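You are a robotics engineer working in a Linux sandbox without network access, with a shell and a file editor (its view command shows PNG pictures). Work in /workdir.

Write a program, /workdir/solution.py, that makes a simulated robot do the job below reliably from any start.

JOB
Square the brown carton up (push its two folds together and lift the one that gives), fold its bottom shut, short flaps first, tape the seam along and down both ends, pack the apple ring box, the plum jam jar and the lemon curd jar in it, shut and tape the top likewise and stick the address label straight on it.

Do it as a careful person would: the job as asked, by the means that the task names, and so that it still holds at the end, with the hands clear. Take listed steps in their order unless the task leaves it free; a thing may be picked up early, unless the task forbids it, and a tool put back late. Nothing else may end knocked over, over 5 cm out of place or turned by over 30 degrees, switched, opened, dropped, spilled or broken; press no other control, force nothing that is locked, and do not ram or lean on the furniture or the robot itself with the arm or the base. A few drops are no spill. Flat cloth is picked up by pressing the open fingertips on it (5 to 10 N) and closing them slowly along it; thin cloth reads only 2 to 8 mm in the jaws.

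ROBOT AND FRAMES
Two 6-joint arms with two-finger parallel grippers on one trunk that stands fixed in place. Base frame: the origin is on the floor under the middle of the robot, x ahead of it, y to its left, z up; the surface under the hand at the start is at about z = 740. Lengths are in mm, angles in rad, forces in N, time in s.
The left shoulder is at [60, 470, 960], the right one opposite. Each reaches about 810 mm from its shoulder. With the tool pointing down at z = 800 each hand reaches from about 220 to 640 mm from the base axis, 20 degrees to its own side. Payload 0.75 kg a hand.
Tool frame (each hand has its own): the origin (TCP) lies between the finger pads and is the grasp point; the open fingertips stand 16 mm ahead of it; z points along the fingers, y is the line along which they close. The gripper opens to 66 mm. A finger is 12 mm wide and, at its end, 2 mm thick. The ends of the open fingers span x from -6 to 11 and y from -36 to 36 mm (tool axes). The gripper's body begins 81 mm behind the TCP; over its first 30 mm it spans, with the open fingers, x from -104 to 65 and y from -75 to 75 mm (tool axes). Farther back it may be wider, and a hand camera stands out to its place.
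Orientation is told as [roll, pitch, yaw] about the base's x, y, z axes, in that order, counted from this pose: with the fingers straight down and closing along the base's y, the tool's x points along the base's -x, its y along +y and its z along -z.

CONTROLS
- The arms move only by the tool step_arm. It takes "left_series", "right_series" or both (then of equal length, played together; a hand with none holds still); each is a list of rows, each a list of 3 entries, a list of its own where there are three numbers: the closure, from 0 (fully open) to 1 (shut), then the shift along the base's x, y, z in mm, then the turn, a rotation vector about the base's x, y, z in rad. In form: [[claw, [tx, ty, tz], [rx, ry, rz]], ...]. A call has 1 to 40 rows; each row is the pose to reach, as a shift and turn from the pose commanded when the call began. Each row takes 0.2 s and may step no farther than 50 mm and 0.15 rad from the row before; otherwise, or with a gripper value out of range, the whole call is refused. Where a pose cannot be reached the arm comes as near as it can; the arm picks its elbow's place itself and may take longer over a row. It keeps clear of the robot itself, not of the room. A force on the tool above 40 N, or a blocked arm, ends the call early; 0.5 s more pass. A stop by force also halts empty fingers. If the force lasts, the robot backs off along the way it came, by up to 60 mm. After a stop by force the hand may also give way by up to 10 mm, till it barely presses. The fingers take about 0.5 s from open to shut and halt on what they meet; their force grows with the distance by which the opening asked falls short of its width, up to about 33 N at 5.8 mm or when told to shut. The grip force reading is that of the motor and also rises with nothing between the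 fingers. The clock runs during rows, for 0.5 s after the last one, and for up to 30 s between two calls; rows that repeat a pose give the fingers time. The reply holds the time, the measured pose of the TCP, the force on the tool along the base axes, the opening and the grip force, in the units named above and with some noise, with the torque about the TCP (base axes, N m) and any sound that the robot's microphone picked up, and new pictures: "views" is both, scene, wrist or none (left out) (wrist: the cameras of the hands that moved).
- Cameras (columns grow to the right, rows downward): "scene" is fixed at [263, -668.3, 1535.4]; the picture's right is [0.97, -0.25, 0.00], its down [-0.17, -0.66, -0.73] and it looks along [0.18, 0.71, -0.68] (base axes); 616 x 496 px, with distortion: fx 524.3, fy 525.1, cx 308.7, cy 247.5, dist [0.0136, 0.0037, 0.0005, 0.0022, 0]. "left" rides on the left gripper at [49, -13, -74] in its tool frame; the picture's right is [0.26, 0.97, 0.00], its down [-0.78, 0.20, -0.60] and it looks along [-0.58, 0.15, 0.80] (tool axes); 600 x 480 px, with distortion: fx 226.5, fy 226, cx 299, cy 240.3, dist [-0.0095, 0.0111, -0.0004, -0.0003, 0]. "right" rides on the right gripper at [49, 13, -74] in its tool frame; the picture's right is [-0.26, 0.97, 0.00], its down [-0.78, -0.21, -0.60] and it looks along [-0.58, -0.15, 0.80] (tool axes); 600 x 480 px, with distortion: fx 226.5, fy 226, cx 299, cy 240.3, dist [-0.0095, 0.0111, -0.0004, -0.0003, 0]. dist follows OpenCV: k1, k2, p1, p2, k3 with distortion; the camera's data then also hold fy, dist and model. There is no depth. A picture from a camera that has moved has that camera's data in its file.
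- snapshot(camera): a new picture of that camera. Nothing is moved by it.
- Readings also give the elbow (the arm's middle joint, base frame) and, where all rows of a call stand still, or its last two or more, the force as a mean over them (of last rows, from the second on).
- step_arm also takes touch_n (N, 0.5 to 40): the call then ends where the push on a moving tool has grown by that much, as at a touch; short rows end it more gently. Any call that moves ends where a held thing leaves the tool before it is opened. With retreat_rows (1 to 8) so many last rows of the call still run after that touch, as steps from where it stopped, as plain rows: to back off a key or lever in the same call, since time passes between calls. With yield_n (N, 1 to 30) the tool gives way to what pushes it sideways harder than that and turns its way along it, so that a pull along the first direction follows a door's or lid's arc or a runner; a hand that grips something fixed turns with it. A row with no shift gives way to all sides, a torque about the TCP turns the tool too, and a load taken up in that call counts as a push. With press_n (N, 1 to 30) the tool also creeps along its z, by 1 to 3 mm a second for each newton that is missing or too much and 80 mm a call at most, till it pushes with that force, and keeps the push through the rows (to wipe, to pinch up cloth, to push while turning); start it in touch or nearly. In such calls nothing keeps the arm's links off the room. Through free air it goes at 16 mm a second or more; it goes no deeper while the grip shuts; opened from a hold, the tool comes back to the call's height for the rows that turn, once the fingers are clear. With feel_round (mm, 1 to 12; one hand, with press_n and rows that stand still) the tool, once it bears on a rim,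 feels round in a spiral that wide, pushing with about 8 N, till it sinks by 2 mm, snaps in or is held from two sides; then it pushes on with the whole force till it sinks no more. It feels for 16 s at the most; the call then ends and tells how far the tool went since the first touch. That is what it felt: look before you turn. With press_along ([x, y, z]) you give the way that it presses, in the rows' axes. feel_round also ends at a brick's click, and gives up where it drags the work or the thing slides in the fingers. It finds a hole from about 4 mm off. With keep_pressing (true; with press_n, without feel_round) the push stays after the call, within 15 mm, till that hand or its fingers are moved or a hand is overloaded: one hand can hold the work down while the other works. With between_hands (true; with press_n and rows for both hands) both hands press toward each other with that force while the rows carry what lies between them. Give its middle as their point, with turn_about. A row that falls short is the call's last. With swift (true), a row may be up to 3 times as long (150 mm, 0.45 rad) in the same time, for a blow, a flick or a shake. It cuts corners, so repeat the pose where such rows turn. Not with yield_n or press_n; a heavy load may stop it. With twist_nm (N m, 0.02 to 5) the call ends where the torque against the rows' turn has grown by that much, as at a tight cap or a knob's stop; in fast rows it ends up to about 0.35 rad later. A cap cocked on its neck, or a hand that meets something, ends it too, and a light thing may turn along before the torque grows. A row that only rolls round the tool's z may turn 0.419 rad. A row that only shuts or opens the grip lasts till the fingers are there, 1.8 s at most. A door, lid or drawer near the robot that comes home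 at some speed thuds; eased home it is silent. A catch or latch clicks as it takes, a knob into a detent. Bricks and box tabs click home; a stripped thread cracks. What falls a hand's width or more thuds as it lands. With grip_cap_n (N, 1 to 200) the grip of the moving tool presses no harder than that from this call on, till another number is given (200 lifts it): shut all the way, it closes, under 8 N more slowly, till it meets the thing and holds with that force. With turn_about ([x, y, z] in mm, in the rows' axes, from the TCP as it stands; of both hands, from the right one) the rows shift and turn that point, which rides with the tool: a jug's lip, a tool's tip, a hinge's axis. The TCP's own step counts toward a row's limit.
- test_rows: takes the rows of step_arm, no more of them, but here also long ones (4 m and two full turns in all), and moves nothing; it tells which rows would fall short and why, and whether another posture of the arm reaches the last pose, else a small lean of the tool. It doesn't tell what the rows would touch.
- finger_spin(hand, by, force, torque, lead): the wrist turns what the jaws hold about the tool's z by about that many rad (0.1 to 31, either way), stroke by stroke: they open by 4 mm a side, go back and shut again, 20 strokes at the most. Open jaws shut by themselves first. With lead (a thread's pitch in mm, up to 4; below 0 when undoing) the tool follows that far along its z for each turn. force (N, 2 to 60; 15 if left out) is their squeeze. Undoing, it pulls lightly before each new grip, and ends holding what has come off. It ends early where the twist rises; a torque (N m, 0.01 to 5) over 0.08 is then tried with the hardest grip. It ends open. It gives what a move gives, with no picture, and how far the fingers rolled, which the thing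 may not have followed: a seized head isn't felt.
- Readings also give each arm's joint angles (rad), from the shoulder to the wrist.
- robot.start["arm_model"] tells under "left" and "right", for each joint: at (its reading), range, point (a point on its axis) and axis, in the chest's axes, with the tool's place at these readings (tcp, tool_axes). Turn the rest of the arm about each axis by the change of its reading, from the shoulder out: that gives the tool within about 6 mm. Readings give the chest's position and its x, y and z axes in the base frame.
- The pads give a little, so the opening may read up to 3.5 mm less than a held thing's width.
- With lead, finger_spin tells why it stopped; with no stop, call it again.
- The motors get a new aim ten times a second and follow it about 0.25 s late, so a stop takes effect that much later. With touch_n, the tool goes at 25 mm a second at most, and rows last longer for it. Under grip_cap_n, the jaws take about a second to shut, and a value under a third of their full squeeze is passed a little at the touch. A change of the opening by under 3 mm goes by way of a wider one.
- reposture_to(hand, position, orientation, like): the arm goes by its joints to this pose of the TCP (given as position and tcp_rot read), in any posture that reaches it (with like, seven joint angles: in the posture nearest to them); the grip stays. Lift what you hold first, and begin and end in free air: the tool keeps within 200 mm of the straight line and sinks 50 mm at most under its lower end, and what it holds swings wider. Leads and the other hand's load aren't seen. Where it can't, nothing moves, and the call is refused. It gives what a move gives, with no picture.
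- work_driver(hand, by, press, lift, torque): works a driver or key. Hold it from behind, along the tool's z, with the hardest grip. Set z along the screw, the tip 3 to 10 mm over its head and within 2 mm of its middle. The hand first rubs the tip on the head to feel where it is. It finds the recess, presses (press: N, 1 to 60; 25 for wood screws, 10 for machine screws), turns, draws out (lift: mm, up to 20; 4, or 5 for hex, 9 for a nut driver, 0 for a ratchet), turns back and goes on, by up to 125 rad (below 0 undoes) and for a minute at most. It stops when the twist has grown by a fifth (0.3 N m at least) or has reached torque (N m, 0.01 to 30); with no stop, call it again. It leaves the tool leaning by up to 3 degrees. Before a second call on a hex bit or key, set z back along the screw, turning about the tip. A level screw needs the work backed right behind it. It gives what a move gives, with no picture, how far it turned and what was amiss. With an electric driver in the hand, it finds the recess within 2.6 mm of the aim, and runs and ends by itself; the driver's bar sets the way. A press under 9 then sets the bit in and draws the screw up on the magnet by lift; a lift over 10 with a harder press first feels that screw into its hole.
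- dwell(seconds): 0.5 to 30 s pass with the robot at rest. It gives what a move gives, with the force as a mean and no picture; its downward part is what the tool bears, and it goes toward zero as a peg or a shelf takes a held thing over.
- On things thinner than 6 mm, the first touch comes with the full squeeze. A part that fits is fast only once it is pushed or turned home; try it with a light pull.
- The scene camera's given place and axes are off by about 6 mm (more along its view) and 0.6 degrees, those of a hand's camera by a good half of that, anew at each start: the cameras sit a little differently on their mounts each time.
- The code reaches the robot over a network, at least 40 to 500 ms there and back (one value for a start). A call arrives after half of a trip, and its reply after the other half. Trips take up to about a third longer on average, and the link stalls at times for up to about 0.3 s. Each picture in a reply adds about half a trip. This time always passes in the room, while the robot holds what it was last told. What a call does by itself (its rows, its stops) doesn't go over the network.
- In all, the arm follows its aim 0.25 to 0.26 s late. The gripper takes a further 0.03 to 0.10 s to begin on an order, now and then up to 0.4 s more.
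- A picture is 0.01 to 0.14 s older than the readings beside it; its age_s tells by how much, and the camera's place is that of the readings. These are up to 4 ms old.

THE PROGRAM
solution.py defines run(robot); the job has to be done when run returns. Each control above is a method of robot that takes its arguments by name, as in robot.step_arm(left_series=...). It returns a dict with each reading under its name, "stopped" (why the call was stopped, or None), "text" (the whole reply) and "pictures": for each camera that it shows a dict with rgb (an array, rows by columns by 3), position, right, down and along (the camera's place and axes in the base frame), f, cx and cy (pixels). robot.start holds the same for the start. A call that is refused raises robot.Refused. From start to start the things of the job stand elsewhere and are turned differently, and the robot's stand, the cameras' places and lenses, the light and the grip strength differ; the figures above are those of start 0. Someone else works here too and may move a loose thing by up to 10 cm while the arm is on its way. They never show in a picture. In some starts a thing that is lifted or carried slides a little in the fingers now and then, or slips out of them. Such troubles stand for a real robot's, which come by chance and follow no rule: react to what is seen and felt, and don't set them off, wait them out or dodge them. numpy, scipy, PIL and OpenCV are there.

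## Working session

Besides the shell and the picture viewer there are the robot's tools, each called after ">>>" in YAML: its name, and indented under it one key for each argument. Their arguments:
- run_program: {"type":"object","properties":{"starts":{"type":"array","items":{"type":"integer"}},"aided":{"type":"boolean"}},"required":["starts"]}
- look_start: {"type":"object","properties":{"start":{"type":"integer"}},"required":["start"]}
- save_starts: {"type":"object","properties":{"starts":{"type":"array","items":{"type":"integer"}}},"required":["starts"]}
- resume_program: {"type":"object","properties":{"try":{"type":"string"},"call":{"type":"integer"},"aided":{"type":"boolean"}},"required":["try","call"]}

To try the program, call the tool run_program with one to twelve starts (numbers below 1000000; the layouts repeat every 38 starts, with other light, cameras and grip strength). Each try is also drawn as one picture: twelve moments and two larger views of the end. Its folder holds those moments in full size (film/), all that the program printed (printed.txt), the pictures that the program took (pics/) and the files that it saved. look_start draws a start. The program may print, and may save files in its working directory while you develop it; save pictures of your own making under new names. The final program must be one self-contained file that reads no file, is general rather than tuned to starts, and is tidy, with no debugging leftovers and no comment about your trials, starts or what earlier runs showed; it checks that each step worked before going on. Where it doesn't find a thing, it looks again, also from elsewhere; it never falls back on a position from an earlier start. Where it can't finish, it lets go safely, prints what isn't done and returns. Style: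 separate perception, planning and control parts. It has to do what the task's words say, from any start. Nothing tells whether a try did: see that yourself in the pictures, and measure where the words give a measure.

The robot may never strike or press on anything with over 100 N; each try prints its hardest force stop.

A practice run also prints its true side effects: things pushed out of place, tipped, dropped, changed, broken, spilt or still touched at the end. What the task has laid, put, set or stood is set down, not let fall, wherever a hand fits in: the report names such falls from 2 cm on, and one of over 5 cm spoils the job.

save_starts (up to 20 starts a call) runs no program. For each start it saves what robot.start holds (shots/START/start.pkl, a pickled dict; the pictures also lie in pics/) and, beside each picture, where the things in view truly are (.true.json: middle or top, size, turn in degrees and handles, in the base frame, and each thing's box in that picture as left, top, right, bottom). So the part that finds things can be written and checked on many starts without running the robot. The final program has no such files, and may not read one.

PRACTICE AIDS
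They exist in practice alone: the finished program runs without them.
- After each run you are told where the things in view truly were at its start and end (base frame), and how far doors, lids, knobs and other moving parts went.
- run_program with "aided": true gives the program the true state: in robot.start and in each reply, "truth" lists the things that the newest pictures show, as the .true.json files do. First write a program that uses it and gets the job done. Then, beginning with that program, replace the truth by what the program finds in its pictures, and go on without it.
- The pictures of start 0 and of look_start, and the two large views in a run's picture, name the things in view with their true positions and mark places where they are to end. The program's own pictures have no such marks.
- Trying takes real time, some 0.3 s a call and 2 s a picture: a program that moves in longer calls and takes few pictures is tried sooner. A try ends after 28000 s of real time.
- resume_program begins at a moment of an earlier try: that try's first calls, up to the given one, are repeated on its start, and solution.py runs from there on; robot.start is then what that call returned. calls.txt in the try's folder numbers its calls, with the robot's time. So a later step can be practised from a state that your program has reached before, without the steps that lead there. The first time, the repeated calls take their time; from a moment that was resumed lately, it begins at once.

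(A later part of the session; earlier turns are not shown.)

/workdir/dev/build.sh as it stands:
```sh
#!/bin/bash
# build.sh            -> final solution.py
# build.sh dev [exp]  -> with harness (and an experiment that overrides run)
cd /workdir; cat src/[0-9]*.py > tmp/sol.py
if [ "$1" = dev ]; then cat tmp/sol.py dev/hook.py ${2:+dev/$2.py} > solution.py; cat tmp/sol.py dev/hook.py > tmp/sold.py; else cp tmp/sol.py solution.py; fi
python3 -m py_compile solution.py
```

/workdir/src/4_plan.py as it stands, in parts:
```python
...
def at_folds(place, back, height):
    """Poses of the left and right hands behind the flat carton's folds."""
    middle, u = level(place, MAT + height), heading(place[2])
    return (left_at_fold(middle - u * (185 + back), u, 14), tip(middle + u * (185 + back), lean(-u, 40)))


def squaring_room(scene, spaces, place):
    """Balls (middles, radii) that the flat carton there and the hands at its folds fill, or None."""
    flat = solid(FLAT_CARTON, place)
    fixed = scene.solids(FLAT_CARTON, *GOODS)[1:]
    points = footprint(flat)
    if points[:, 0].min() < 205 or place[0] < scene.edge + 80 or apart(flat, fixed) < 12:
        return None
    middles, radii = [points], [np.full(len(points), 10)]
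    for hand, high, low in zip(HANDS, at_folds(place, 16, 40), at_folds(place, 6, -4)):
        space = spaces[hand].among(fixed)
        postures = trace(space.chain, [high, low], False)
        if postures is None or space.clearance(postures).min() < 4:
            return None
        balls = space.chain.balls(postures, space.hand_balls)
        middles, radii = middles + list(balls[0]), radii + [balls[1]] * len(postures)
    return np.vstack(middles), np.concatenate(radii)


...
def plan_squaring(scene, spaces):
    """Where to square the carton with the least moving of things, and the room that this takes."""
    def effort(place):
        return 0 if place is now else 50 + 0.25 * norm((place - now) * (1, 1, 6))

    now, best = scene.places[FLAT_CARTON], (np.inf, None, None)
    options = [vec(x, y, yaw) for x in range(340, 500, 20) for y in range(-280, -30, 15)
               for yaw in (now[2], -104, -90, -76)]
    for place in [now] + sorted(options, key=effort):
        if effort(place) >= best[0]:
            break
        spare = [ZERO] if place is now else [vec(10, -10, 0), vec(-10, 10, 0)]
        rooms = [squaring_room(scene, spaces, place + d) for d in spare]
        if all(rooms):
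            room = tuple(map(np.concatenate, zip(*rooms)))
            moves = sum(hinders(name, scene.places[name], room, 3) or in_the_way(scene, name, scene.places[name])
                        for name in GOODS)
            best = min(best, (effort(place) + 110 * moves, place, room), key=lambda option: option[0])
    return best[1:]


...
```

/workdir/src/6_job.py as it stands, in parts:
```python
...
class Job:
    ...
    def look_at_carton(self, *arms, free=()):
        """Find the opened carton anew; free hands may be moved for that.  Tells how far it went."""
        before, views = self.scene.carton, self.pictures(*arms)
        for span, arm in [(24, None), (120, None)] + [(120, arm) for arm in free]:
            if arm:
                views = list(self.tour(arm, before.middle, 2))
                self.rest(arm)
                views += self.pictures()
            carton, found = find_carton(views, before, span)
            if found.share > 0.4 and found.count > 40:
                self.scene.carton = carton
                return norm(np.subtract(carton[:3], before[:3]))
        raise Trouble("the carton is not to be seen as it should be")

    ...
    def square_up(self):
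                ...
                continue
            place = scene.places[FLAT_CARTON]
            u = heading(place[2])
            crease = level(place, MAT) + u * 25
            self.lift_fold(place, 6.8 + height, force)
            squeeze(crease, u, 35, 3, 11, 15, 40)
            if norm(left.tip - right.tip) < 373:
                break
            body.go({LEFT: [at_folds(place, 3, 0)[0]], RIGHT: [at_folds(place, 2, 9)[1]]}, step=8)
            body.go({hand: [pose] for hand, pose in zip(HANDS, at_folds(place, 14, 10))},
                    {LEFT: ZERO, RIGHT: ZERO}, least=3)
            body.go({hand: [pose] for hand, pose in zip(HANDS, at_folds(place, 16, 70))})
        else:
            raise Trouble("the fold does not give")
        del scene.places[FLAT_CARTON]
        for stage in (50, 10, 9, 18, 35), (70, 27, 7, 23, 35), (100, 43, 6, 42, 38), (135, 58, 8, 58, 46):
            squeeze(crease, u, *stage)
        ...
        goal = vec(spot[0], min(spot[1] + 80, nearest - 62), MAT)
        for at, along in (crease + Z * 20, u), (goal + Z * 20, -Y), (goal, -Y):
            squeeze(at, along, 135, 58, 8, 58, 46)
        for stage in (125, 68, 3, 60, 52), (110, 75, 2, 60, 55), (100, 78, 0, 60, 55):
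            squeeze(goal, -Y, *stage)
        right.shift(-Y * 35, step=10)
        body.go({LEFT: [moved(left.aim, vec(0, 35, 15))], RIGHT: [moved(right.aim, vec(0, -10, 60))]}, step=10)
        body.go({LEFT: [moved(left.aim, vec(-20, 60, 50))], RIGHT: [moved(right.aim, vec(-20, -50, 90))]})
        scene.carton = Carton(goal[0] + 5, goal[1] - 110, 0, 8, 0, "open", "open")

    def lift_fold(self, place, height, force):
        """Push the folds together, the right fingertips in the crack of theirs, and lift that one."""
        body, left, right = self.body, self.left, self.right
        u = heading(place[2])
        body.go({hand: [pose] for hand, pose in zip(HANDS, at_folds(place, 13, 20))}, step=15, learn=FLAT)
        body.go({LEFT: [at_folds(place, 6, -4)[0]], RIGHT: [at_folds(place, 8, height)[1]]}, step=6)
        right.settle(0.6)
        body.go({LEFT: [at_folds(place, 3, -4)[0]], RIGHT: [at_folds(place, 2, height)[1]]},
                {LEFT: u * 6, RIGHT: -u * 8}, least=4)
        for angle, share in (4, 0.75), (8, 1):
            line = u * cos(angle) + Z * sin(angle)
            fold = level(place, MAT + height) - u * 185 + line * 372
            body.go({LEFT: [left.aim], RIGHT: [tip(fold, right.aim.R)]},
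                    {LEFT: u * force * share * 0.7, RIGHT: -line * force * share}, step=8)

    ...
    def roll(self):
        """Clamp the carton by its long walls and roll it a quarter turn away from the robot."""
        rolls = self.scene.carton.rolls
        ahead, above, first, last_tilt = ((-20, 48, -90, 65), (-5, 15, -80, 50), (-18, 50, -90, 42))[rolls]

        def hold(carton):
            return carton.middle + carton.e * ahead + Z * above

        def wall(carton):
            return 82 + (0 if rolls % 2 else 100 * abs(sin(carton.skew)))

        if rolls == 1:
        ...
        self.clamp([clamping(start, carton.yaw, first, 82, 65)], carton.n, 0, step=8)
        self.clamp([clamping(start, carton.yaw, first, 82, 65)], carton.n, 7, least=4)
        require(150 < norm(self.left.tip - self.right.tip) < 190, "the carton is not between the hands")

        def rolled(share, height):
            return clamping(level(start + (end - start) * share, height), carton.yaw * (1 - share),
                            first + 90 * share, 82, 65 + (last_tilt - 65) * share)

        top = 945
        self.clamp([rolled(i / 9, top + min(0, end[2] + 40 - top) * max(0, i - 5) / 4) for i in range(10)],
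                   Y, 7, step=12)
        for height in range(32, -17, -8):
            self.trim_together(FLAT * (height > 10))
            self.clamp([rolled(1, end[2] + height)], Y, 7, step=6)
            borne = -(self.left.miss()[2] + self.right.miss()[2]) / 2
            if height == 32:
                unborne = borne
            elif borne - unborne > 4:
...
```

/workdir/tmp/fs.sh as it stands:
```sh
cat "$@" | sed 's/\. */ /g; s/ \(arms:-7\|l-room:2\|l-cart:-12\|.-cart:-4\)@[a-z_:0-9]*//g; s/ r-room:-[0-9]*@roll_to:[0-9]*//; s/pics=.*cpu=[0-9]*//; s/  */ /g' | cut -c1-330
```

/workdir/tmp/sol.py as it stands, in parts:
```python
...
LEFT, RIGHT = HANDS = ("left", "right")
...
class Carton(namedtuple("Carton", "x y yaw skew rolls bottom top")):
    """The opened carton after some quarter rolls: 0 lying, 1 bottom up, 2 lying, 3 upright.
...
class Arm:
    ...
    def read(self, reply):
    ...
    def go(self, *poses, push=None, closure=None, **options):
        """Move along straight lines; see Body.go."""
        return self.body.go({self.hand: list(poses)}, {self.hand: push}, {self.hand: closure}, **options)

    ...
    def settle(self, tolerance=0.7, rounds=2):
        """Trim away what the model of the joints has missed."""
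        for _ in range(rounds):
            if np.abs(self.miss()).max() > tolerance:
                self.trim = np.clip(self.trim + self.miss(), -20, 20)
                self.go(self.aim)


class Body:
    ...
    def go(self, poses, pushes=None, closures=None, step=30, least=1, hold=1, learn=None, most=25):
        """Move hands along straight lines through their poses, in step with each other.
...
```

```bash
cd /workdir; ls runs/057_start12 runs/057_start12/pics runs/057_start12/film 2>/dev/null | head -80; tail -12 runs/057_start12/calls.txt | cut -c1-300; grep -n "lift_fold" -A14 runs/057_start0/log.txt | cut -c1-200 | head -30
```

```text
runs/057_start12:
calls.txt
film
film.png
log.txt
pics
printed.txt
solution.py
state.pkl
views.pkl

runs/057_start12/film:
00_0s.png
01_5s.png
02_12s.png
03_28s.png
04_46s.png
05_63s.png
06_70s.png
07_83s.png
08_121s.png
09_128s.png
10_136s.png
11_138s.png

runs/057_start12/pics:
000_left.json
000_left.png
000_right.json
000_right.png
000_scene.json
000_scene.png
001_scene.json
001_scene.png
007_left.json
007_left.png
010_left.json
010_left.png
012_left.json
012_left.png
015_left.json
015_left.png
017_left.json
017_left.png
020_left.json
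020_left.png
022_left.json
022_left.png
028_right.json
028_right.png
031_right.json
031_right.png
033_right.json
033_right.png
036_right.json
036_right.png
038_right.json
038_right.png
041_right.json
041_right.png
043_right.json
043_right.png
047_scene.json
047_scene.png
048_left.json
048_left.png
049_right.json
049_right.png
054_scene.json
054_scene.png
055_left.json
055_left.png
056_right.json
056_right.png
069_scene.json
069_scene.png
070_left.json
070_left.png
071_right.json
071_right.png
46 126.2 s step_arm
47 127.2 s step_arm
48 128.2 s step_arm
49 129.8 s step_arm
50 131.3 s step_arm
51 132.9 s step_arm
52 134.5 s step_arm
53 135.9 s step_arm
54 137.9 s step_arm
55 138.0 s snapshot
56 138.1 s snapshot
57 138.2 s snapshot
31: > lift_fold #64 t=193 [423 -128 -88] 6.8 16
32:       #65 lift_fold:1718 l[416 74 762] m[0 1 -1] F[1 -0 2] g40 r[430 -327 762] m[-0 0 -0] F[-4 -1 2] g40
33:       #66 lift_fold:1719 l[417 68 741] m[-1 -1 -4] F[-8 10 9] g40 r[430 -322 750] m[-0 1 -1] F[-2 -0 2] g40
34-       #67 settle:1224 l[417 68 741] m[-1 -0 -4] F[-8 10 9] g41 r[430 -321 749] m[-0 -1 -0] F[-2 -1 1] g40
35-       #68 settle:1224 l[417 68 741] m[-1 -0 -4] F[-8 10 9] g41 r[430 -321 749] m[-1 -0 -0] F[-1 -0 4] g40
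36:       #69 lift_fold:1721 l[421 68 742] m[-5 -3 -5] F[-4 15 8] g40 r[429 -314 749] m[0 -2 -0] F[-1 -10 4] g39
37:       #70 lift_fold:1726 l[422 68 742] m[-5 -3 -5] F[-6 16 9] g40 r[425 -311 774] m[4 -4 0] F[4 -11 -4] g39
38:       #71 lift_fold:1726 l[422 67 742] m[-6 -2 -5] F[-2 18 10] g40 r[422 -304 801] m[7 -8 -1] F[1 -13 -0] g40
39: < lift_fold  [419 -123 774 -89 0] lb=0 fb=0 bb=0 rb=-0 lw=21 lt=0 ft=0 bt=0 rt=-0
40-       #72 squeeze:1677 l[416 68 746] m[0 -2 5] F[5 6 -6] g40 r[424 -288 829] m[4 -4 -1] F[-1 -10 1] g40
41-       #73 squeeze:1677 l[414 63 774] m[3 1 2] F[6 3 -4] g40 r[425 -277 849] m[3 -3 -2] F[-0 -8 2] g40
42-       #74 squeeze:1677 l[416 41 836] m[1 3 -1] F[3 4 -1] g40 r[425 -273 854] m[2 -2 -2] F[-1 -7 1] g40
43-       #75 squeeze:1677 l[414 4 884] m[5 5 -2] F[6 -1 0] g40 r[425 -239 882] m[2 -5 -5] F[0 -4 2] g40
44-       #76 squeeze:1677 l[418 -35 915] m[2 1 2] F[-4 12 0] g40 r[421 -192 899] m[4 -1 -1] F[-4 -12 4] g40
45-       #77 squeeze:1677 l[417 -36 934] m[2 2 2] F[-0 7 -2] g40 r[420 -192 914] m[5 -1 5] F[0 -7 -6] g40
46-       #78 squeeze:1677 l[388 77 936] m[4 2 0] F[6 6 -1] g40 r[386 -79 915] m[6 -1 3] F[-5 -11 -1] g40
47-       #79 squeeze:1677 l[390 79 917] m[2 1 -1] F[-0 12 5] g40 r[387 -78 898] m[5 -2 1] F[0 -11 3] g40
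48-       #80 squeeze:1677 l[387 43 934] m[5 3 0] F[-3 2 -0] g40 r[386 -127 876] m[6 -4 -0] F[0 -1 2] g40
49-       #81 squeeze:1677 l[389 20 942] m[3 1 0] F[-3 4 2] g40 r[387 -171 832] m[5 -3 0] F[-0 0 1] g40
50-       #82 squeeze:1677 l[392 12 946] m[-0 -1 -1] F[-4 4 1] g40 r[390 -192 799] m[2 1 1] F[0 1 1] g40
51-       #83 square_up:1709 l[392 11 946] m[0 -1 -1] F[-4 3 2] g40 r[390 -226 800] m[2 -1 1] F[3 1 -4] g40
52-       #84 square_up:1710 l[390 45 959] m[2 1 2] F[4 -3 -2] g40 r[389 -236 859] m[3 -0 2] F[2 1 -3] g40
53-       #85 square_up:1711 l[371 105 1011] m[1 0 0] F[4 -2 -1] g40 r[370 -287 950] m[2 0 0] F[1 0 -3] g40
```

```bash
cd /workdir; python3 - <<'E'
import re
p='src/6_job.py'; s=open(p).read()
s=s.replace("((-20, 48, -90, 65), (-5, 15, -80, 50), (-18, 50, -90, 42))[rolls]","((0, 42, -90, 65), (-5, 15, -80, 50), (-18, 50, -90, 42))[rolls]")
s=s.replace("        top = 945\n","        top = 945 if rolls else 955\n")
s=s.replace("scene.carton = Carton(goal[0] + 5, goal[1] - 110, 0, 8, 0,","scene.carton = Carton(goal[0] - 3, goal[1] - 84, 0, 8, 0,")
s=s.replace("""        body.go({LEFT: [at_folds(place, 6, -4)[0]], RIGHT: [at_folds(place, 8, height)[1]]}, step=6)
        right.settle(0.6)
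        body.go({LEFT: [at_folds(place, 3, -4)[0]], RIGHT""","""        body.go({LEFT: [at_folds(place, 8, 3.5)[0]], RIGHT: [at_folds(place, 8, height)[1]]}, step=6)
        left.settle(1.5, 1)
        right.settle(0.6)
        body.go({LEFT: [at_folds(place, 3, 3.5)[0]], RIGHT""")
s=s.replace("body.go({LEFT: [at_folds(place, 3, 0)[0]]","body.go({LEFT: [at_folds(place, 3, 3.5)[0]]")
s=s.replace("""            if found.share > 0.4 and found.count > 40:""","""            if found.share > (0.48 if span < 40 else 0.42) and found.count > 40:""")
open(p,'w').write(s)
p='src/4_plan.py'; s=open(p).read()
s=s.replace("for yaw in (now[2], -104, -90, -76)]","for yaw in (now[2],)]").replace("at_folds(place, 6, -4)","at_folds(place, 6, 2)")
open(p,'w').write(s)
E
dev/build.sh dev x3; (N=1 python3 dev/sim.py $(seq 0 18) > tmp/a.txt &  N=1 python3 dev/sim.py $(seq 19 37) > tmp/b.txt; wait); sh tmp/fs.sh tmp/a.txt tmp/b.txt | sed 's/ .-cart:-[0-9]*@[a-z_:0-9]*//g'
```

```text
0 ok t=991 l-plum :2@clamp:1742 l-room:0@clamp:1742 flat[466 -94 -89 ]>[ 400 -145 -89 ] lemo[309 197 20 ]>[311 65 0 ]l0 appl[408 199 -69 ]>[311 65 -90 ]l0
1 ok t=1021 r-room:-8@take_gun:1959 l-room:0@clamp:1742 l-leaf:-20@pick:1548 l-plat:1@stick_label:2067 flat[ 380 -179 -94 ]>[ 380 -160 -94 ] lemo[355 160 -49 ]>[310 65 0 ]l0 plum[293 258 -62 ]>[310 65 0 ]l0 appl[561 125 14 ]>[310 65 -90 ]l0
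2 ok t=1031 l-plum :0@carry:1565 l-room:0@clamp:1742 appl[487 88 -7 ]>[375 215 -60 ]l4 flat[ 445 -230 -106 ]>[ 400 -175 -106 ] appl[375 215 -60 ]>[315 65 -90 ]l0 lemo[599 82 8 ]>[315 65 0 ]l0
3 ok t=1050 l-room:0@clamp:1742 appl[453 57 2 ]>[323 230 0 ]l0 plum[325 125 28 ]>[283 140 0 ]l0 flat[ 428 -223 -77 ]>[ 400 -145 -77 ] lemo[421 177 35 ]>[303 65 0 ]l0 appl[323 230 0 ]>[303 65 -90 ]l0
4 ok t=970 l-plum :0@clamp:1742 r-leaf:-6@take_gun:1957 l-room:0@clamp:1742 appl[427 75 -90 ]>[315 65 -90 ]l0 lemo[345 197 -24 ]>[315 65 0 ]l0
5 ok t=1000 l-room:0@clamp:1742 lemo[416 266 -53 ]>[315 65 0 ]l0 appl[516 167 -13 ]>[315 65 -90 ]l0 plum[309 331 65 ]>[315 65 0 ]l0
6 ok t=1065 l-room:0@clamp:1742 l-plat:0@stick_label:2067 appl[543 11 -41 ]>[630 155 -60 ]l0 plum[342 42 -21 ]>[270 95 0 ]l0 flat[ 367 -255 -73 ]>[ 400 -190 -73 ] lemo[334 175 -3 ]>[310 65 0 ]l0 appl[630 155 -60 ]>[310 65 -90 ]l0
7 FAIL make room for the carton: the apple ring box cannot be moved out of the way @make_room:1642 t=11 
8 FAIL make room for the carton: there is no room to square the carton @make_room:1636 t=11 
9 ok t=987 l-room:0@clamp:1742 lemo[307 194 69 ]>[311 65 0 ]l0 plum[413 193 11 ]>[311 65 0 ]l0 appl[557 87 -64 ]>[311 65 -90 ]l0
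10 ok t=988 r-leaf:-9@take_gun:1957 l-room:0@clamp:1742 plum[333 234 -9 ]>[303 65 0 ]l0 lemo[422 258 -57 ]>[303 65 0 ]l0 appl[358 375 -63 ]>[303 65 -90 ]l0
11 ok t=1053 l-lemon:0@carry:1565 l-room:0@clamp:1742 appl[394 123 89 ]>[395 200 -90 ]l1 flat[ 421 -210 -78 ]>[ 420 -130 -78 ] lemo[324 212 2 ]>[315 65 0 ]l0 appl[395 200 -90 ]>[315 65 -90 ]l0 plum[486 209 -48 ]>[315 65 0 ]l0
12 ok t=962 l-plum :0@clamp:1742 l-room:0@clamp:1742 lemo[364 158 61 ]>[327 65 0 ]l0 appl[468 92 87 ]>[327 65 -90 ]l0
13 FAIL make room for the carton: there is no room to square the carton @make_room:1636 t=11 
14 FAIL stick the label on: the label is out of reach @stick_label:2057 t=922 l-room:0@clamp:1742 r-plat:0@pick:1542 l-leaf:-24@pick:1548 plum[385 110 40 ]>[270 155 0 ]l0 flat[ 316 -179 -86 ]>[ 360 -130 -86 ] lemo[293 236 -9 ]>[310 65 0 ]l0 appl[557 119 -4 ]>[310 65 -90 ]l0
15 ok t=982 l-lemon:-1@clamp:1742 l-room:0@clamp:1742 l-plum :0@leave_walls:1799 lemo[329 23 -33 ]>[319 95 0 ]l0 flat[ 452 -257 -100 ]>[ 380 -220 -100 ] appl[410 172 -7 ]>[319 65 -90 ]l0
16 ok t=993 l-room:0@clamp:1742 l-plum :0@leave_walls:1799 flat[ 474 -252 -85 ]>[ 420 -235 -85 ] lemo[384 128 80 ]>[331 65 0 ]l0 appl[552 19 3 ]>[331 65 -90 ]l9
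17 ok t=1091 l-room:0@clamp:1742 appl[443 53 8 ]>[315 155 60 ]l0 plum[303 -45 -4 ]>[515 95 0 ]l0 flat[ 498 -248 -79 ]>[ 400 -190 -79 ] appl[315 155 60 ]>[315 65 -90 ]l0 lemo[423 138 17 ]>[315 65 0 ]l0 plum[515 95 0 ]>[315 65 0 ]l0
18 ok t=1021 l-plum :1@clamp:1742 l-room:0@clamp:1742 plum[439 55 -76 ]>[343 110 0 ]l0 flat[ 457 -223 -84 ]>[ 460 -190 -84 ] lemo[442 186 65 ]>[343 65 0 ]l0 appl[597 48 -21 ]>[343 65 -90 ]l1
19 ok t=989 l-room:0@clamp:1742 flat[ 421 -239 -95 ]>[ 400 -220 -95 ] lemo[432 147 -69 ]>[303 65 0 ]l0 plum[307 254 14 ]>[303 65 0 ]l0
20 FAIL make room for the carton: there is no room to square the carton @make_room:1636 t=11 
21 FAIL stick the label on: the label is out of reach @stick_label:2057 t=897 l-room:0@clamp:1742 plum[339 157 -22 ]>[315 65 0 ]l0 lemo[360 254 26 ]>[315 65 0 ]l0 appl[512 133 -2 ]>[315 65 -90 ]l4
22 FAIL tape the bottom: the right hand cannot get to [ 462 -476 813 ] @tape:1936/take_gun:1952 t=270 plum[360 126 -72 ]>[319 170 0 ]l0 flat[ 469 -128 -80 ]>[460 -70 -80 ]
23 FAIL make room for the carton: the apple ring box cannot be moved out of the way @make_room:1642 t=11 
24 FAIL make room for the carton: there is no room to square the carton @make_room:1636 t=11 
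25 FAIL tape the bottom: the right hand cannot get to [ 471 -474 814 ] @tape:1936/take_gun:1952 t=277 lemo[447 130 87 ]>[343 275 0 ]l0 flat[ 482 -183 -76 ]>[ 400 -130 -76 ]
26 ok t=1051 l-room:0@clamp:1742 appl[374 108 80 ]>[330 140 -30 ]l1 flat[ 337 -234 -102 ]>[ 420 -160 -102 ] appl[330 140 -30 ]>[310 65 -90 ]l0 plum[338 232 -30 ]>[310 65 0 ]l0
27 ok t=1040 l-room:0@clamp:1742 appl[394 198 -36 ]>[327 215 30 ]l0 flat[ 376 -112 -92 ]>[380 -70 -92 ] appl[327 215 30 ]>[307 65 -90 ]l0 lemo[309 315 37 ]>[307 65 0 ]l0 plum[451 325 -58 ]>[307 65 0 ]l0
28 FAIL make room for the carton: there is no room to square the carton @make_room:1636 t=11 
29 ok t=1026 l-room:0@clamp:1742 l-plat:-1@stick_label:2067 flat[ 422 -197 -90 ]>[ 380 -190 -90 ] appl[322 160 -19 ]>[311 65 -90 ]l0 plum[492 54 -28 ]>[311 65 0 ]l0 lemo[596 71 -59 ]>[311 65 0 ]l0
30 ok t=1020 l-addre:-21@pick:1548 l-plum :-1@clamp:1742 l-room:0@clamp:1742 appl[494 55 11 ]>[503 140 -90 ]l1 flat[ 416 -257 -100 ]>[ 380 -220 -100 ] lemo[418 152 -73 ]>[303 65 0 ]l0 appl[503 140 -90 ]>[303 65 -90 ]l0
31 FAIL pack the goods: the apple ring box is out of reach @pack_goods:1602 t=570 l-plum :0@clamp:1742 r-leaf:-3@take_gun:1957 l-room:0@clamp:1742 flat[ 465 -228 -83 ]>[ 440 -190 -83 ] lemo[358 167 -46 ]>[335 65 0 ]l0
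32 ok t=988 l-room:0@clamp:1742 l-plum :0@leave_walls:1799 l-plat:0@stick_label:2067 flat[ 440 -233 -100 ]>[ 400 -205 -100 ] lemo[356 179 40 ]>[307 65 0 ]l0 appl[581 86 -5 ]>[307 65 -90 ]l5
33 ok t=1095 l-room:0@clamp:1742 appl[453 34 0 ]>[307 155 60 ]l0 plum[327 36 -89 ]>[407 215 0 ]l0 flat[ 441 -228 -76 ]>[ 400 -175 -76 ] appl[307 155 60 ]>[307 65 -90 ]l0 lemo[422 126 -45 ]>[307 65 0 ]l0 plum[407 215 0 ]>[307 65 0 ]l0
34 ok t=1014 l-room:0@clamp:1742 flat[ 446 -151 -76 ]>[440 -85 -76 ] lemo[324 212 -67 ]>[347 65 0 ]l0 plum[429 223 39 ]>[347 65 0 ]l0 appl[631 118 -1 ]>[347 65 -90 ]l15
35 ok t=1025 l-room:0@clamp:1742 l-plat:0@stick_label:2067 flat[ 482 -177 -83 ]>[ 380 -160 -83 ] lemo[453 112 10 ]>[327 65 0 ]l0 plum[412 213 -84 ]>[327 65 0 ]l0 appl[656 109 -88 ]>[327 65 -90 ]l13
36 ok t=1027 l-room:0@clamp:1742 flat[ 415 -165 -82 ]>[ 400 -145 -82 ] plum[371 259 -71 ]>[335 65 0 ]l0 appl[491 197 -78 ]>[335 65 -90 ]l0 lemo[632 130 72 ]>[335 65 0 ]l0
37 ok t=1005 l-room:0@clamp:1742 plum[430 141 87 ]>[307 65 0 ]l0 appl[385 250 77 ]>[307 65 -90 ]l0 lemo[616 58 -39 ]>[307 65 0 ]l2
```

>>> run_program:
  starts: [0,12,19,10,2,33]
  aided: true

```text
start 0: the program ran to its end; ended at 268 s after 101 calls; force stops 0; side effects: none; picture: runs/058_start0/film.png
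truly, at the start (base frame, mm): brown carton middle [465.0, -14.0, 744.0], turned -89.0 degrees; apple ring box middle [408.0, 199.0, 771.0], turned 111.0 degrees; brown carton inside top [422.0, -15.0, 825.0], turned -89.0 degrees; plum jam jar middle [296.0, 109.0, 775.0], turned 28.0 degrees; lemon curd jar middle [309.0, 197.0, 775.0], turned 20.0 degrees; address label middle [569.0, 248.0, 815.0], turned -124.0 degrees; brown carton left bottom flap middle [379.0, 9.0, 750.0], turned to 0.0 degrees (shut 90.0, open 0.0); brown carton front bottom flap middle [376.0, -16.0, 744.0], turned to 0.0 degrees (shut 90.0, open 0.0); brown carton back bottom flap middle [379.0, -176.0, 753.0], turned to 0.0 degrees (shut 90.0, open 0.0); brown carton left wall middle [464.0, 11.0, 750.0], turned to 2.0 degrees (shut 90.0, open 0.0); brown carton right bottom flap middle [383.0, -201.0, 747.0], turned to -0.0 degrees (shut 90.0, open 0.0); brown carton back wall middle [467.0, -174.0, 753.0], turned to 178.0 degrees (shut 90.0, open 0.0); brown carton right wall middle [468.0, -199.0, 747.0], turned to 2.0 degrees (shut 90.0, open 0.0); brown carton left top flap middle [549.0, 13.0, 750.0], turned to 0.0 degrees (shut 90.0, open 0.0); brown carton front top flap middle [553.0, -12.0, 744.0], turned to 0.0 degrees (shut 90.0, open 0.0); brown carton back top flap middle [556.0, -172.0, 753.0], turned to 0.0 degrees (shut 90.0, open 0.0)
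truly, at the end (base frame, mm): brown carton middle [390.0, -36.0, 844.0], turned -90.0 degrees; apple ring box middle [408.0, 199.0, 771.0], turned 111.0 degrees; lemon curd jar middle [309.0, 197.0, 775.0], turned 20.0 degrees; address label middle [569.0, 248.0, 815.0], turned -124.0 degrees; brown carton back wall middle [389.0, -200.0, 846.0], turned to 108.6 degrees (shut 90.0, open 0.0); brown carton back bottom flap middle [300.0, -199.0, 846.0], turned to 0.0 degrees (shut 90.0, open 0.0); brown carton left wall middle [389.0, -84.0, 947.0], turned to 71.4 degrees (shut 90.0, open 0.0); brown carton front bottom flap middle [301.0, -35.0, 844.0], turned to 0.1 degrees (shut 90.0, open 0.0); brown carton back top flap middle [477.0, -200.0, 846.0], turned to 0.0 degrees (shut 90.0, open 0.0); brown carton front top flap middle [479.0, -37.0, 844.0], turned to 0.1 degrees (shut 90.0, open 0.0); brown carton left bottom flap middle [305.0, -84.0, 947.0], turned to 0.0 degrees (shut 90.0, open 0.0); brown carton left top flap middle [474.0, -85.0, 946.0], turned to 0.0 degrees (shut 90.0, open 0.0); blue tape gun middle [487.0, -477.0, 769.0], turned 19.0 degrees; label feeder middle [590.0, 233.0, 777.0], turned -124.0 degrees; leaflet middle [797.0, -163.0, 873.0], turned -91.0 degrees
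truly, parts that move: brown carton left bottom flap turns from 90 (shut) to 0 (open) degrees: 0 at the start, 0 to 0 on the way, 0 at the end; brown carton front bottom flap turns from 90 (shut) to 0 (open) degrees: 0 at the start, 0 to 0.1 on the way, 0.1 at the end; brown carton back bottom flap turns from 90 (shut) to 0 (open) degrees: 0 at the start, 0 to 0 on the way, 0 at the end; brown carton left wall turns from 90 (shut) to 0 (open) degrees: 2 at the start, 2 to 135 on the way, 71.4 at the end; brown carton right bottom flap turns from 90 (shut) to 0 (open) degrees: -0 at the start, -0 to -0 on the way, -0 at the end; brown carton back wall turns from 90 (shut) to 0 (open) degrees: 178 at the start, 45 to 178 on the way, 108.6 at the end; brown carton right wall turns from 90 (shut) to 0 (open) degrees: 2 at the start, 2 to 135 on the way, 71.4 at the end; brown carton left top flap turns from 90 (shut) to 0 (open) degrees: 0 at the start, 0 to 0 on the way, 0 at the end
FAIL 3 #98 the carton is not to be seen as it should be roll:1766/reach_for_walls:1737/look_at_carton:1522

start 12: the program ran to its end; ended at 140 s after 57 calls; force stops 0; side effects: none; picture: runs/058_start12/film.png
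truly, at the start (base frame, mm): brown carton middle [404.0, -164.0, 744.0], turned -90.0 degrees; apple ring box middle [468.0, 92.0, 771.0], turned -93.0 degrees; brown carton inside top [362.0, -164.0, 825.0], turned -90.0 degrees; plum jam jar middle [384.0, 46.0, 775.0], turned 112.0 degrees; lemon curd jar middle [364.0, 158.0, 775.0], turned 61.0 degrees; address label middle [615.0, 121.0, 815.0], turned -88.0 degrees; brown carton left bottom flap middle [319.0, -139.0, 750.0], turned to 0.0 degrees (shut 90.0, open 0.0); brown carton front bottom flap middle [315.0, -164.0, 744.0], turned to 0.0 degrees (shut 90.0, open 0.0); brown carton left wall middle [404.0, -139.0, 750.0], turned to 2.0 degrees (shut 90.0, open 0.0); brown carton back bottom flap middle [314.0, -324.0, 753.0], turned to 0.0 degrees (shut 90.0, open 0.0); brown carton back wall middle [403.0, -324.0, 753.0], turned to 178.0 degrees (shut 90.0, open 0.0); brown carton right bottom flap middle [318.0, -349.0, 747.0], turned to -0.0 degrees (shut 90.0, open 0.0); brown carton left top flap middle [489.0, -140.0, 750.0], turned to 0.0 degrees (shut 90.0, open 0.0); brown carton front top flap middle [493.0, -165.0, 744.0], turned to 0.0 degrees (shut 90.0, open 0.0); brown carton right wall middle [403.0, -350.0, 747.0], turned to 2.0 degrees (shut 90.0, open 0.0); brown carton back top flap middle [492.0, -325.0, 753.0], turned to 0.0 degrees (shut 90.0, open 0.0)
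truly, at the end (base frame, mm): brown carton middle [399.0, -154.0, 744.0], turned -90.0 degrees; apple ring box middle [468.0, 92.0, 771.0], turned -93.0 degrees; brown carton inside top [357.0, -154.0, 825.0], turned -90.0 degrees; plum jam jar middle [384.0, 46.0, 775.0], turned 112.0 degrees; lemon curd jar middle [364.0, 158.0, 775.0], turned 61.0 degrees; address label middle [615.0, 121.0, 815.0], turned -88.0 degrees; brown carton left wall middle [399.0, -128.0, 758.0], turned to 7.2 degrees (shut 90.0, open 0.0); brown carton left bottom flap middle [314.0, -128.0, 758.0], turned to 0.0 degrees (shut 90.0, open 0.0); brown carton left top flap middle [484.0, -128.0, 758.0], turned to -0.0 degrees (shut 90.0, open 0.0); brown carton right wall middle [399.0, -339.0, 754.0], turned to 7.2 degrees (shut 90.0, open 0.0); brown carton back wall middle [399.0, -313.0, 768.0], turned to 172.8 degrees (shut 90.0, open 0.0); brown carton front bottom flap middle [310.0, -154.0, 744.0], turned to 0.1 degrees (shut 90.0, open 0.0); brown carton right top flap middle [484.0, -339.0, 754.0], turned to -0.0 degrees (shut 90.0, open 0.0); brown carton right bottom flap middle [314.0, -339.0, 754.0], turned to -0.0 degrees (shut 90.0, open 0.0); brown carton back top flap middle [488.0, -313.0, 768.0], turned to 0.0 degrees (shut 90.0, open 0.0); brown carton back bottom flap middle [310.0, -313.0, 768.0], turned to 0.0 degrees (shut 90.0, open 0.0)
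truly, parts that move: brown carton left bottom flap turns from 90 (shut) to 0 (open) degrees: 0 at the start, 0 to 0 on the way, 0 at the end; brown carton front bottom flap turns from 90 (shut) to 0 (open) degrees: 0 at the start, 0 to 0.1 on the way, 0.1 at the end; brown carton left wall turns from 90 (shut) to 0 (open) degrees: 2 at the start, 2 to 39.2 on the way, 7.2 at the end; brown carton back bottom flap turns from 90 (shut) to 0 (open) degrees: 0 at the start, 0 to 0 on the way, 0 at the end; brown carton back wall turns from 90 (shut) to 0 (open) degrees: 178 at the start, 140.8 to 178 on the way, 172.8 at the end; brown carton right bottom flap turns from 90 (shut) to 0 (open) degrees: -0 at the start, -0 to -0 on the way, -0 at the end; brown carton left top flap turns from 90 (shut) to 0 (open) degrees: 0 at the start, 0 to 0 on the way, -0 at the end; brown carton front top flap turns from 90 (shut) to 0 (open) degrees: 0 at the start, 0 to 1.1 on the way, 1 at the end
FAIL 2 #54 stopped in row 7 (left hand): the arm was blocked (hand on something outside); the commanded pose is square_up:1700/squeeze:1677/go:2218/go:1283/play:1313/send:1329

start 19: the program ran to its end; ended at 314 s after 103 calls; force stops 0; side effects: none; picture: runs/058_start19/film.png
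truly, at the start (base frame, mm): brown carton middle [428.0, -159.0, 744.0], turned -95.0 degrees; apple ring box middle [353.0, 61.0, 771.0], turned 5.0 degrees; brown carton inside top [386.0, -156.0, 825.0], turned -95.0 degrees; plum jam jar middle [307.0, 254.0, 775.0], turned 14.0 degrees; lemon curd jar middle [432.0, 147.0, 775.0], turned -69.0 degrees; address label middle [583.0, 158.0, 815.0], turned -53.0 degrees; brown carton left bottom flap middle [346.0, -127.0, 750.0], turned to 0.0 degrees (shut 90.0, open 0.0); brown carton front bottom flap middle [340.0, -152.0, 744.0], turned to 0.0 degrees (shut 90.0, open 0.0); brown carton left wall middle [431.0, -134.0, 750.0], turned to 2.0 degrees (shut 90.0, open 0.0); brown carton left top flap middle [515.0, -142.0, 750.0], turned to 0.0 degrees (shut 90.0, open 0.0); brown carton back bottom flap middle [326.0, -311.0, 753.0], turned to 0.0 degrees (shut 90.0, open 0.0); brown carton front top flap middle [517.0, -167.0, 744.0], turned to 0.0 degrees (shut 90.0, open 0.0); brown carton back wall middle [414.0, -319.0, 753.0], turned to 178.0 degrees (shut 90.0, open 0.0); brown carton right bottom flap middle [328.0, -336.0, 747.0], turned to -0.0 degrees (shut 90.0, open 0.0); label feeder middle [604.0, 174.0, 777.0], turned -53.0 degrees; brown carton right wall middle [412.0, -344.0, 747.0], turned to 2.0 degrees (shut 90.0, open 0.0)
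truly, at the end (base frame, mm): brown carton middle [397.0, -176.0, 744.0], turned -90.0 degrees; apple ring box middle [353.0, 61.0, 771.0], turned 5.0 degrees; brown carton inside top [355.0, -176.0, 825.0], turned -90.0 degrees; plum jam jar middle [307.0, 254.0, 775.0], turned 14.0 degrees; lemon curd jar middle [432.0, 147.0, 775.0], turned -69.0 degrees; address label middle [583.0, 158.0, 815.0], turned -53.0 degrees; brown carton right wall middle [396.0, -361.0, 747.0], turned to 2.0 degrees (shut 90.0, open 0.0); brown carton back wall middle [396.0, -336.0, 753.0], turned to 178.0 degrees (shut 90.0, open 0.0); brown carton right bottom flap middle [311.0, -360.0, 747.0], turned to 0.0 degrees (shut 90.0, open 0.0); brown carton back bottom flap middle [307.0, -335.0, 753.0], turned to 0.0 degrees (shut 90.0, open 0.0); brown carton right top flap middle [481.0, -361.0, 747.0], turned to -0.0 degrees (shut 90.0, open 0.0); brown carton back top flap middle [485.0, -336.0, 753.0], turned to 0.0 degrees (shut 90.0, open 0.0); blue tape gun middle [534.0, -519.0, 769.0], turned 7.0 degrees; label feeder middle [604.0, 174.0, 777.0], turned -53.0 degrees; brown carton front bottom flap middle [308.0, -175.0, 744.0], turned to 0.1 degrees (shut 90.0, open 0.0); brown carton left wall middle [397.0, -151.0, 750.0], turned to 2.0 degrees (shut 90.0, open 0.0)
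truly, parts that move: brown carton left bottom flap turns from 90 (shut) to 0 (open) degrees: 0 at the start, 0 to 0 on the way, 0 at the end; brown carton front bottom flap turns from 90 (shut) to 0 (open) degrees: 0 at the start, 0 to 0.1 on the way, 0.1 at the end; brown carton left wall turns from 90 (shut) to 0 (open) degrees: 2 at the start, 2 to 2 on the way, 2 at the end; brown carton left top flap turns from 90 (shut) to 0 (open) degrees: 0 at the start, 0 to 0 on the way, 0 at the end; brown carton back bottom flap turns from 90 (shut) to 0 (open) degrees: 0 at the start, 0 to 0 on the way, 0 at the end; brown carton front top flap turns from 90 (shut) to 0 (open) degrees: 0 at the start, 0 to 0.1 on the way, 0.1 at the end; brown carton back wall turns from 90 (shut) to 0 (open) degrees: 178 at the start, 178 to 178 on the way, 178 at the end; brown carton right bottom flap turns from 90 (shut) to 0 (open) degrees: -0 at the start, -0 to -0 on the way, 0 at the end
FAIL 3 #100 the carton is not to be seen as it should be roll:1765/look_at_carton:1522

start 10: the program ran to its end; ended at 457 s after 188 calls; force stops 0; side effects: pc carton right is still touched; pc gun is still touched; pc carton left is still touched; picture: runs/058_start10/film.png
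truly, at the start (base frame, mm): brown carton middle [379.0, -35.0, 744.0], turned -100.0 degrees; apple ring box middle [358.0, 375.0, 771.0], turned -63.0 degrees; brown carton inside top [338.0, -28.0, 825.0], turned -100.0 degrees; plum jam jar middle [333.0, 234.0, 775.0], turned -9.0 degrees; lemon curd jar middle [422.0, 258.0, 775.0], turned 123.0 degrees; address label middle [595.0, 229.0, 815.0], turned -103.0 degrees; brown carton left wall middle [384.0, -10.0, 750.0], turned to 2.0 degrees (shut 90.0, open 0.0); brown carton left bottom flap middle [300.0, 4.0, 750.0], turned to 0.0 degrees (shut 90.0, open 0.0); brown carton front bottom flap middle [292.0, -21.0, 744.0], turned to 0.0 degrees (shut 90.0, open 0.0); brown carton back wall middle [353.0, -193.0, 753.0], turned to 178.0 degrees (shut 90.0, open 0.0); brown carton left top flap middle [467.0, -25.0, 750.0], turned to 0.0 degrees (shut 90.0, open 0.0); brown carton back bottom flap middle [265.0, -178.0, 753.0], turned to 0.0 degrees (shut 90.0, open 0.0); brown carton front top flap middle [467.0, -50.0, 744.0], turned to 0.0 degrees (shut 90.0, open 0.0); brown carton right wall middle [349.0, -218.0, 747.0], turned to 2.0 degrees (shut 90.0, open 0.0); brown carton right bottom flap middle [265.0, -204.0, 747.0], turned to -0.0 degrees (shut 90.0, open 0.0); brown carton back top flap middle [441.0, -208.0, 753.0], turned to 0.0 degrees (shut 90.0, open 0.0)
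truly, at the end (base frame, mm): brown carton middle [274.0, -69.0, 884.0], turned 178.0 degrees; apple ring box middle [358.0, 375.0, 771.0], turned -63.0 degrees; brown carton inside top [262.0, -150.0, 926.0], turned 178.0 degrees; plum jam jar middle [333.0, 234.0, 775.0], turned -9.0 degrees; lemon curd jar middle [422.0, 258.0, 775.0], turned 123.0 degrees; address label middle [595.0, 229.0, 815.0], turned -103.0 degrees; blue tape gun middle [295.0, -160.0, 1074.0], turned -4.0 degrees; brown carton left wall middle [378.0, -156.0, 906.0], turned to 92.3 degrees (shut 90.0, open 0.0); brown carton left bottom flap middle [330.0, -155.0, 942.0], turned to 89.7 degrees (shut 90.0, open 0.0); brown carton left top flap middle [395.0, -157.0, 823.0], turned to 0.0 degrees (shut 90.0, open 0.0); brown carton front bottom flap middle [263.0, -109.0, 932.0], turned to 89.6 degrees (shut 90.0, open 0.0); brown carton front top flap middle [292.0, -71.0, 797.0], turned to 0.3 degrees (shut 90.0, open 0.0); brown carton back bottom flap middle [266.0, -192.0, 934.0], turned to 89.6 degrees (shut 90.0, open 0.0); brown carton right bottom flap middle [200.0, -146.0, 916.0], turned to 89.7 degrees (shut 90.0, open 0.0); brown carton back wall middle [273.0, -233.0, 886.0], turned to 87.7 degrees (shut 90.0, open 0.0); brown carton back top flap middle [291.0, -235.0, 799.0], turned to -0.3 degrees (shut 90.0, open 0.0)
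truly, parts that move: brown carton left wall turns from 90 (shut) to 0 (open) degrees: 2 at the start, 2 to 135 on the way, 92.3 at the end; brown carton left bottom flap turns from 90 (shut) to 0 (open) degrees: 0 at the start, 0 to 95.8 on the way, 89.7 at the end; brown carton front bottom flap turns from 90 (shut) to 0 (open) degrees: 0 at the start, -1.3 to 90.3 on the way, 89.6 at the end; brown carton back wall turns from 90 (shut) to 0 (open) degrees: 178 at the start, 45 to 178 on the way, 87.7 at the end; brown carton left top flap turns from 90 (shut) to 0 (open) degrees: 0 at the start, 0 to 0 on the way, 0 at the end; brown carton back bottom flap turns from 90 (shut) to 0 (open) degrees: 0 at the start, 0 to 90.3 on the way, 89.6 at the end; brown carton front top flap turns from 90 (shut) to 0 (open) degrees: 0 at the start, -3.7 to 2.1 on the way, 0.3 at the end; brown carton right wall turns from 90 (shut) to 0 (open) degrees: 2 at the start, 2 to 135 on the way, 92.3 at the end
FAIL 5 #185 stopped in row 13 (right hand): the arm was blocked; the commanded pose is now the measured one tape:1937/run_tape:2029/roll_to:2008/go:1211/go:2218/go:1283/play:1313/send:1329

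start 2: the program ran to its end; ended at 397 s after 194 calls; force stops 1, the hardest at 51 N; side effects: pc carton back bottom is still touched; picture: runs/058_start2/film.png
truly, at the start (base frame, mm): brown carton middle [467.0, -153.0, 744.0], turned -106.0 degrees; apple ring box middle [487.0, 88.0, 771.0], turned -7.0 degrees; brown carton inside top [426.0, -141.0, 825.0], turned -106.0 degrees; plum jam jar middle [327.0, 144.0, 775.0], turned 47.0 degrees; lemon curd jar middle [599.0, 82.0, 775.0], turned -172.0 degrees; address label middle [511.0, 201.0, 815.0], turned -94.0 degrees; brown carton left bottom flap middle [392.0, -105.0, 750.0], turned to 0.0 degrees (shut 90.0, open 0.0); brown carton front bottom flap middle [381.0, -128.0, 744.0], turned to 0.0 degrees (shut 90.0, open 0.0); brown carton left wall middle [474.0, -129.0, 750.0], turned to 2.0 degrees (shut 90.0, open 0.0); brown carton back bottom flap middle [337.0, -282.0, 753.0], turned to 0.0 degrees (shut 90.0, open 0.0); brown carton back wall middle [423.0, -306.0, 753.0], turned to 178.0 degrees (shut 90.0, open 0.0); label feeder middle [537.0, 199.0, 777.0], turned -94.0 degrees; brown carton left top flap middle [555.0, -152.0, 750.0], turned to 0.0 degrees (shut 90.0, open 0.0); brown carton front top flap middle [552.0, -177.0, 744.0], turned to 0.0 degrees (shut 90.0, open 0.0); brown carton back top flap middle [508.0, -331.0, 753.0], turned to 0.0 degrees (shut 90.0, open 0.0)
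truly, at the end (base frame, mm): brown carton middle [342.0, -122.0, 871.0], turned -163.0 degrees; apple ring box middle [343.0, 220.0, 771.0], turned 178.0 degrees; plum jam jar middle [327.0, 144.0, 775.0], turned 47.0 degrees; lemon curd jar middle [599.0, 82.0, 775.0], turned -172.0 degrees; address label middle [511.0, 201.0, 815.0], turned -94.0 degrees; brown carton back bottom flap middle [389.0, -278.0, 960.0], turned to 1.3 degrees (shut 90.0, open 0.0); brown carton right bottom flap middle [292.0, -223.0, 942.0], turned to 47.8 degrees (shut 90.0, open 0.0); brown carton front bottom flap middle [342.0, -124.0, 960.0], turned to 1.3 degrees (shut 90.0, open 0.0); brown carton left bottom flap middle [457.0, -173.0, 954.0], turned to 15.9 degrees (shut 90.0, open 0.0); brown carton front top flap middle [342.0, -123.0, 782.0], turned to 1.4 degrees (shut 90.0, open 0.0); brown carton back wall middle [389.0, -279.0, 871.0], turned to 90.3 degrees (shut 90.0, open 0.0); brown carton left wall middle [468.0, -170.0, 871.0], turned to 89.7 degrees (shut 90.0, open 0.0); brown carton left top flap middle [468.0, -170.0, 786.0], turned to 0.0 degrees (shut 90.0, open 0.0); brown carton right top flap middle [264.0, -232.0, 786.0], turned to 0.3 degrees (shut 90.0, open 0.0); label feeder middle [537.0, 199.0, 777.0], turned -94.0 degrees; blue tape gun middle [518.0, -544.0, 769.0], turned 12.0 degrees
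truly, parts that move: brown carton left bottom flap turns from 90 (shut) to 0 (open) degrees: 0 at the start, 0 to 38 on the way, 15.9 at the end; brown carton front bottom flap turns from 90 (shut) to 0 (open) degrees: 0 at the start, -3.8 to 3 on the way, 1.3 at the end; brown carton left wall turns from 90 (shut) to 0 (open) degrees: 2 at the start, 2 to 135 on the way, 89.7 at the end; brown carton back bottom flap turns from 90 (shut) to 0 (open) degrees: 0 at the start, -1.1 to 2.5 on the way, 1.3 at the end; brown carton back wall turns from 90 (shut) to 0 (open) degrees: 178 at the start, 45 to 178 on the way, 90.3 at the end; brown carton left top flap turns from 90 (shut) to 0 (open) degrees: 0 at the start, 0 to 0 on the way, 0 at the end; brown carton front top flap turns from 90 (shut) to 0 (open) degrees: 0 at the start, -5.2 to 1.4 on the way, 1.4 at the end; brown carton back top flap turns from 90 (shut) to 0 (open) degrees: 0 at the start, -2.5 to 15.7 on the way, 5.9 at the end
FAIL 4 #191 stopped in row 3 (right hand): the force on the tool passed its limit at 51 N (the readings are from fold_shut:1836/fold_right_flap:1911/go:1211/go:2218/go:1283/play:1313/send:1329

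start 33: the program ran to its end; ended at 358 s after 138 calls; force stops 0; side effects: none; picture: runs/058_start33/film.png
truly, at the start (base frame, mm): brown carton middle [422.0, -150.0, 744.0], turned -76.0 degrees; apple ring box middle [453.0, 34.0, 771.0], turned 0.0 degrees; brown carton inside top [381.0, -160.0, 825.0], turned -76.0 degrees; plum jam jar middle [327.0, 36.0, 775.0], turned -89.0 degrees; lemon curd jar middle [422.0, 126.0, 775.0], turned 135.0 degrees; address label middle [586.0, 140.0, 815.0], turned -78.0 degrees; brown carton left bottom flap middle [334.0, -146.0, 750.0], turned to 0.0 degrees (shut 90.0, open 0.0); brown carton front bottom flap middle [336.0, -171.0, 744.0], turned to 0.0 degrees (shut 90.0, open 0.0); brown carton left wall middle [416.0, -125.0, 750.0], turned to 2.0 degrees (shut 90.0, open 0.0); label feeder middle [612.0, 145.0, 777.0], turned -78.0 degrees; brown carton back bottom flap middle [375.0, -327.0, 753.0], turned to 0.0 degrees (shut 90.0, open 0.0); brown carton left top flap middle [498.0, -105.0, 750.0], turned to 0.0 degrees (shut 90.0, open 0.0); brown carton front top flap middle [508.0, -128.0, 744.0], turned to 0.0 degrees (shut 90.0, open 0.0); brown carton right bottom flap middle [385.0, -350.0, 747.0], turned to -0.0 degrees (shut 90.0, open 0.0); brown carton back wall middle [461.0, -305.0, 753.0], turned to 178.0 degrees (shut 90.0, open 0.0); brown carton right wall middle [467.0, -329.0, 747.0], turned to 2.0 degrees (shut 90.0, open 0.0)
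truly, at the end (base frame, mm): brown carton middle [394.0, -85.0, 744.0], turned -74.0 degrees; apple ring box middle [305.0, 155.0, 771.0], turned -120.0 degrees; brown carton inside top [354.0, -97.0, 825.0], turned -74.0 degrees; plum jam jar middle [402.0, 198.0, 775.0], turned -69.0 degrees; lemon curd jar middle [422.0, 126.0, 775.0], turned 135.0 degrees; address label middle [586.0, 140.0, 815.0], turned -78.0 degrees; brown carton right bottom flap middle [363.0, -286.0, 747.0], turned to -0.0 degrees (shut 90.0, open 0.0); brown carton back bottom flap middle [353.0, -263.0, 753.0], turned to 0.0 degrees (shut 90.0, open 0.0); blue tape gun middle [463.0, -597.0, 769.0], turned 22.0 degrees; brown carton right wall middle [445.0, -263.0, 747.0], turned to 2.0 degrees (shut 90.0, open 0.0); brown carton back wall middle [438.0, -239.0, 753.0], turned to 178.0 degrees (shut 90.0, open 0.0); brown carton right top flap middle [527.0, -240.0, 747.0], turned to 0.0 degrees (shut 90.0, open 0.0); label feeder middle [612.0, 145.0, 777.0], turned -78.0 degrees; brown carton back top flap middle [524.0, -214.0, 753.0], turned to 0.0 degrees (shut 90.0, open 0.0); brown carton left top flap middle [469.0, -38.0, 750.0], turned to 0.0 degrees (shut 90.0, open 0.0); brown carton front bottom flap middle [309.0, -110.0, 744.0], turned to 0.1 degrees (shut 90.0, open 0.0)
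truly, parts that move: brown carton left bottom flap turns from 90 (shut) to 0 (open) degrees: 0 at the start, 0 to 0 on the way, 0 at the end; brown carton front bottom flap turns from 90 (shut) to 0 (open) degrees: 0 at the start, 0 to 0.1 on the way, 0.1 at the end; brown carton left wall turns from 90 (shut) to 0 (open) degrees: 2 at the start, 2 to 2 on the way, 2 at the end; brown carton back bottom flap turns from 90 (shut) to 0 (open) degrees: 0 at the start, 0 to 0 on the way, 0 at the end; brown carton left top flap turns from 90 (shut) to 0 (open) degrees: 0 at the start, 0 to 0 on the way, 0 at the end; brown carton front top flap turns from 90 (shut) to 0 (open) degrees: 0 at the start, 0 to 0.1 on the way, 0.1 at the end; brown carton right bottom flap turns from 90 (shut) to 0 (open) degrees: -0 at the start, -0 to -0 on the way, -0 at the end; brown carton back wall turns from 90 (shut) to 0 (open) degrees: 178 at the start, 178 to 178 on the way, 178 at the end
FAIL 3 #135 the carton is not to be seen as it should be roll:1765/look_at_carton:1522
```

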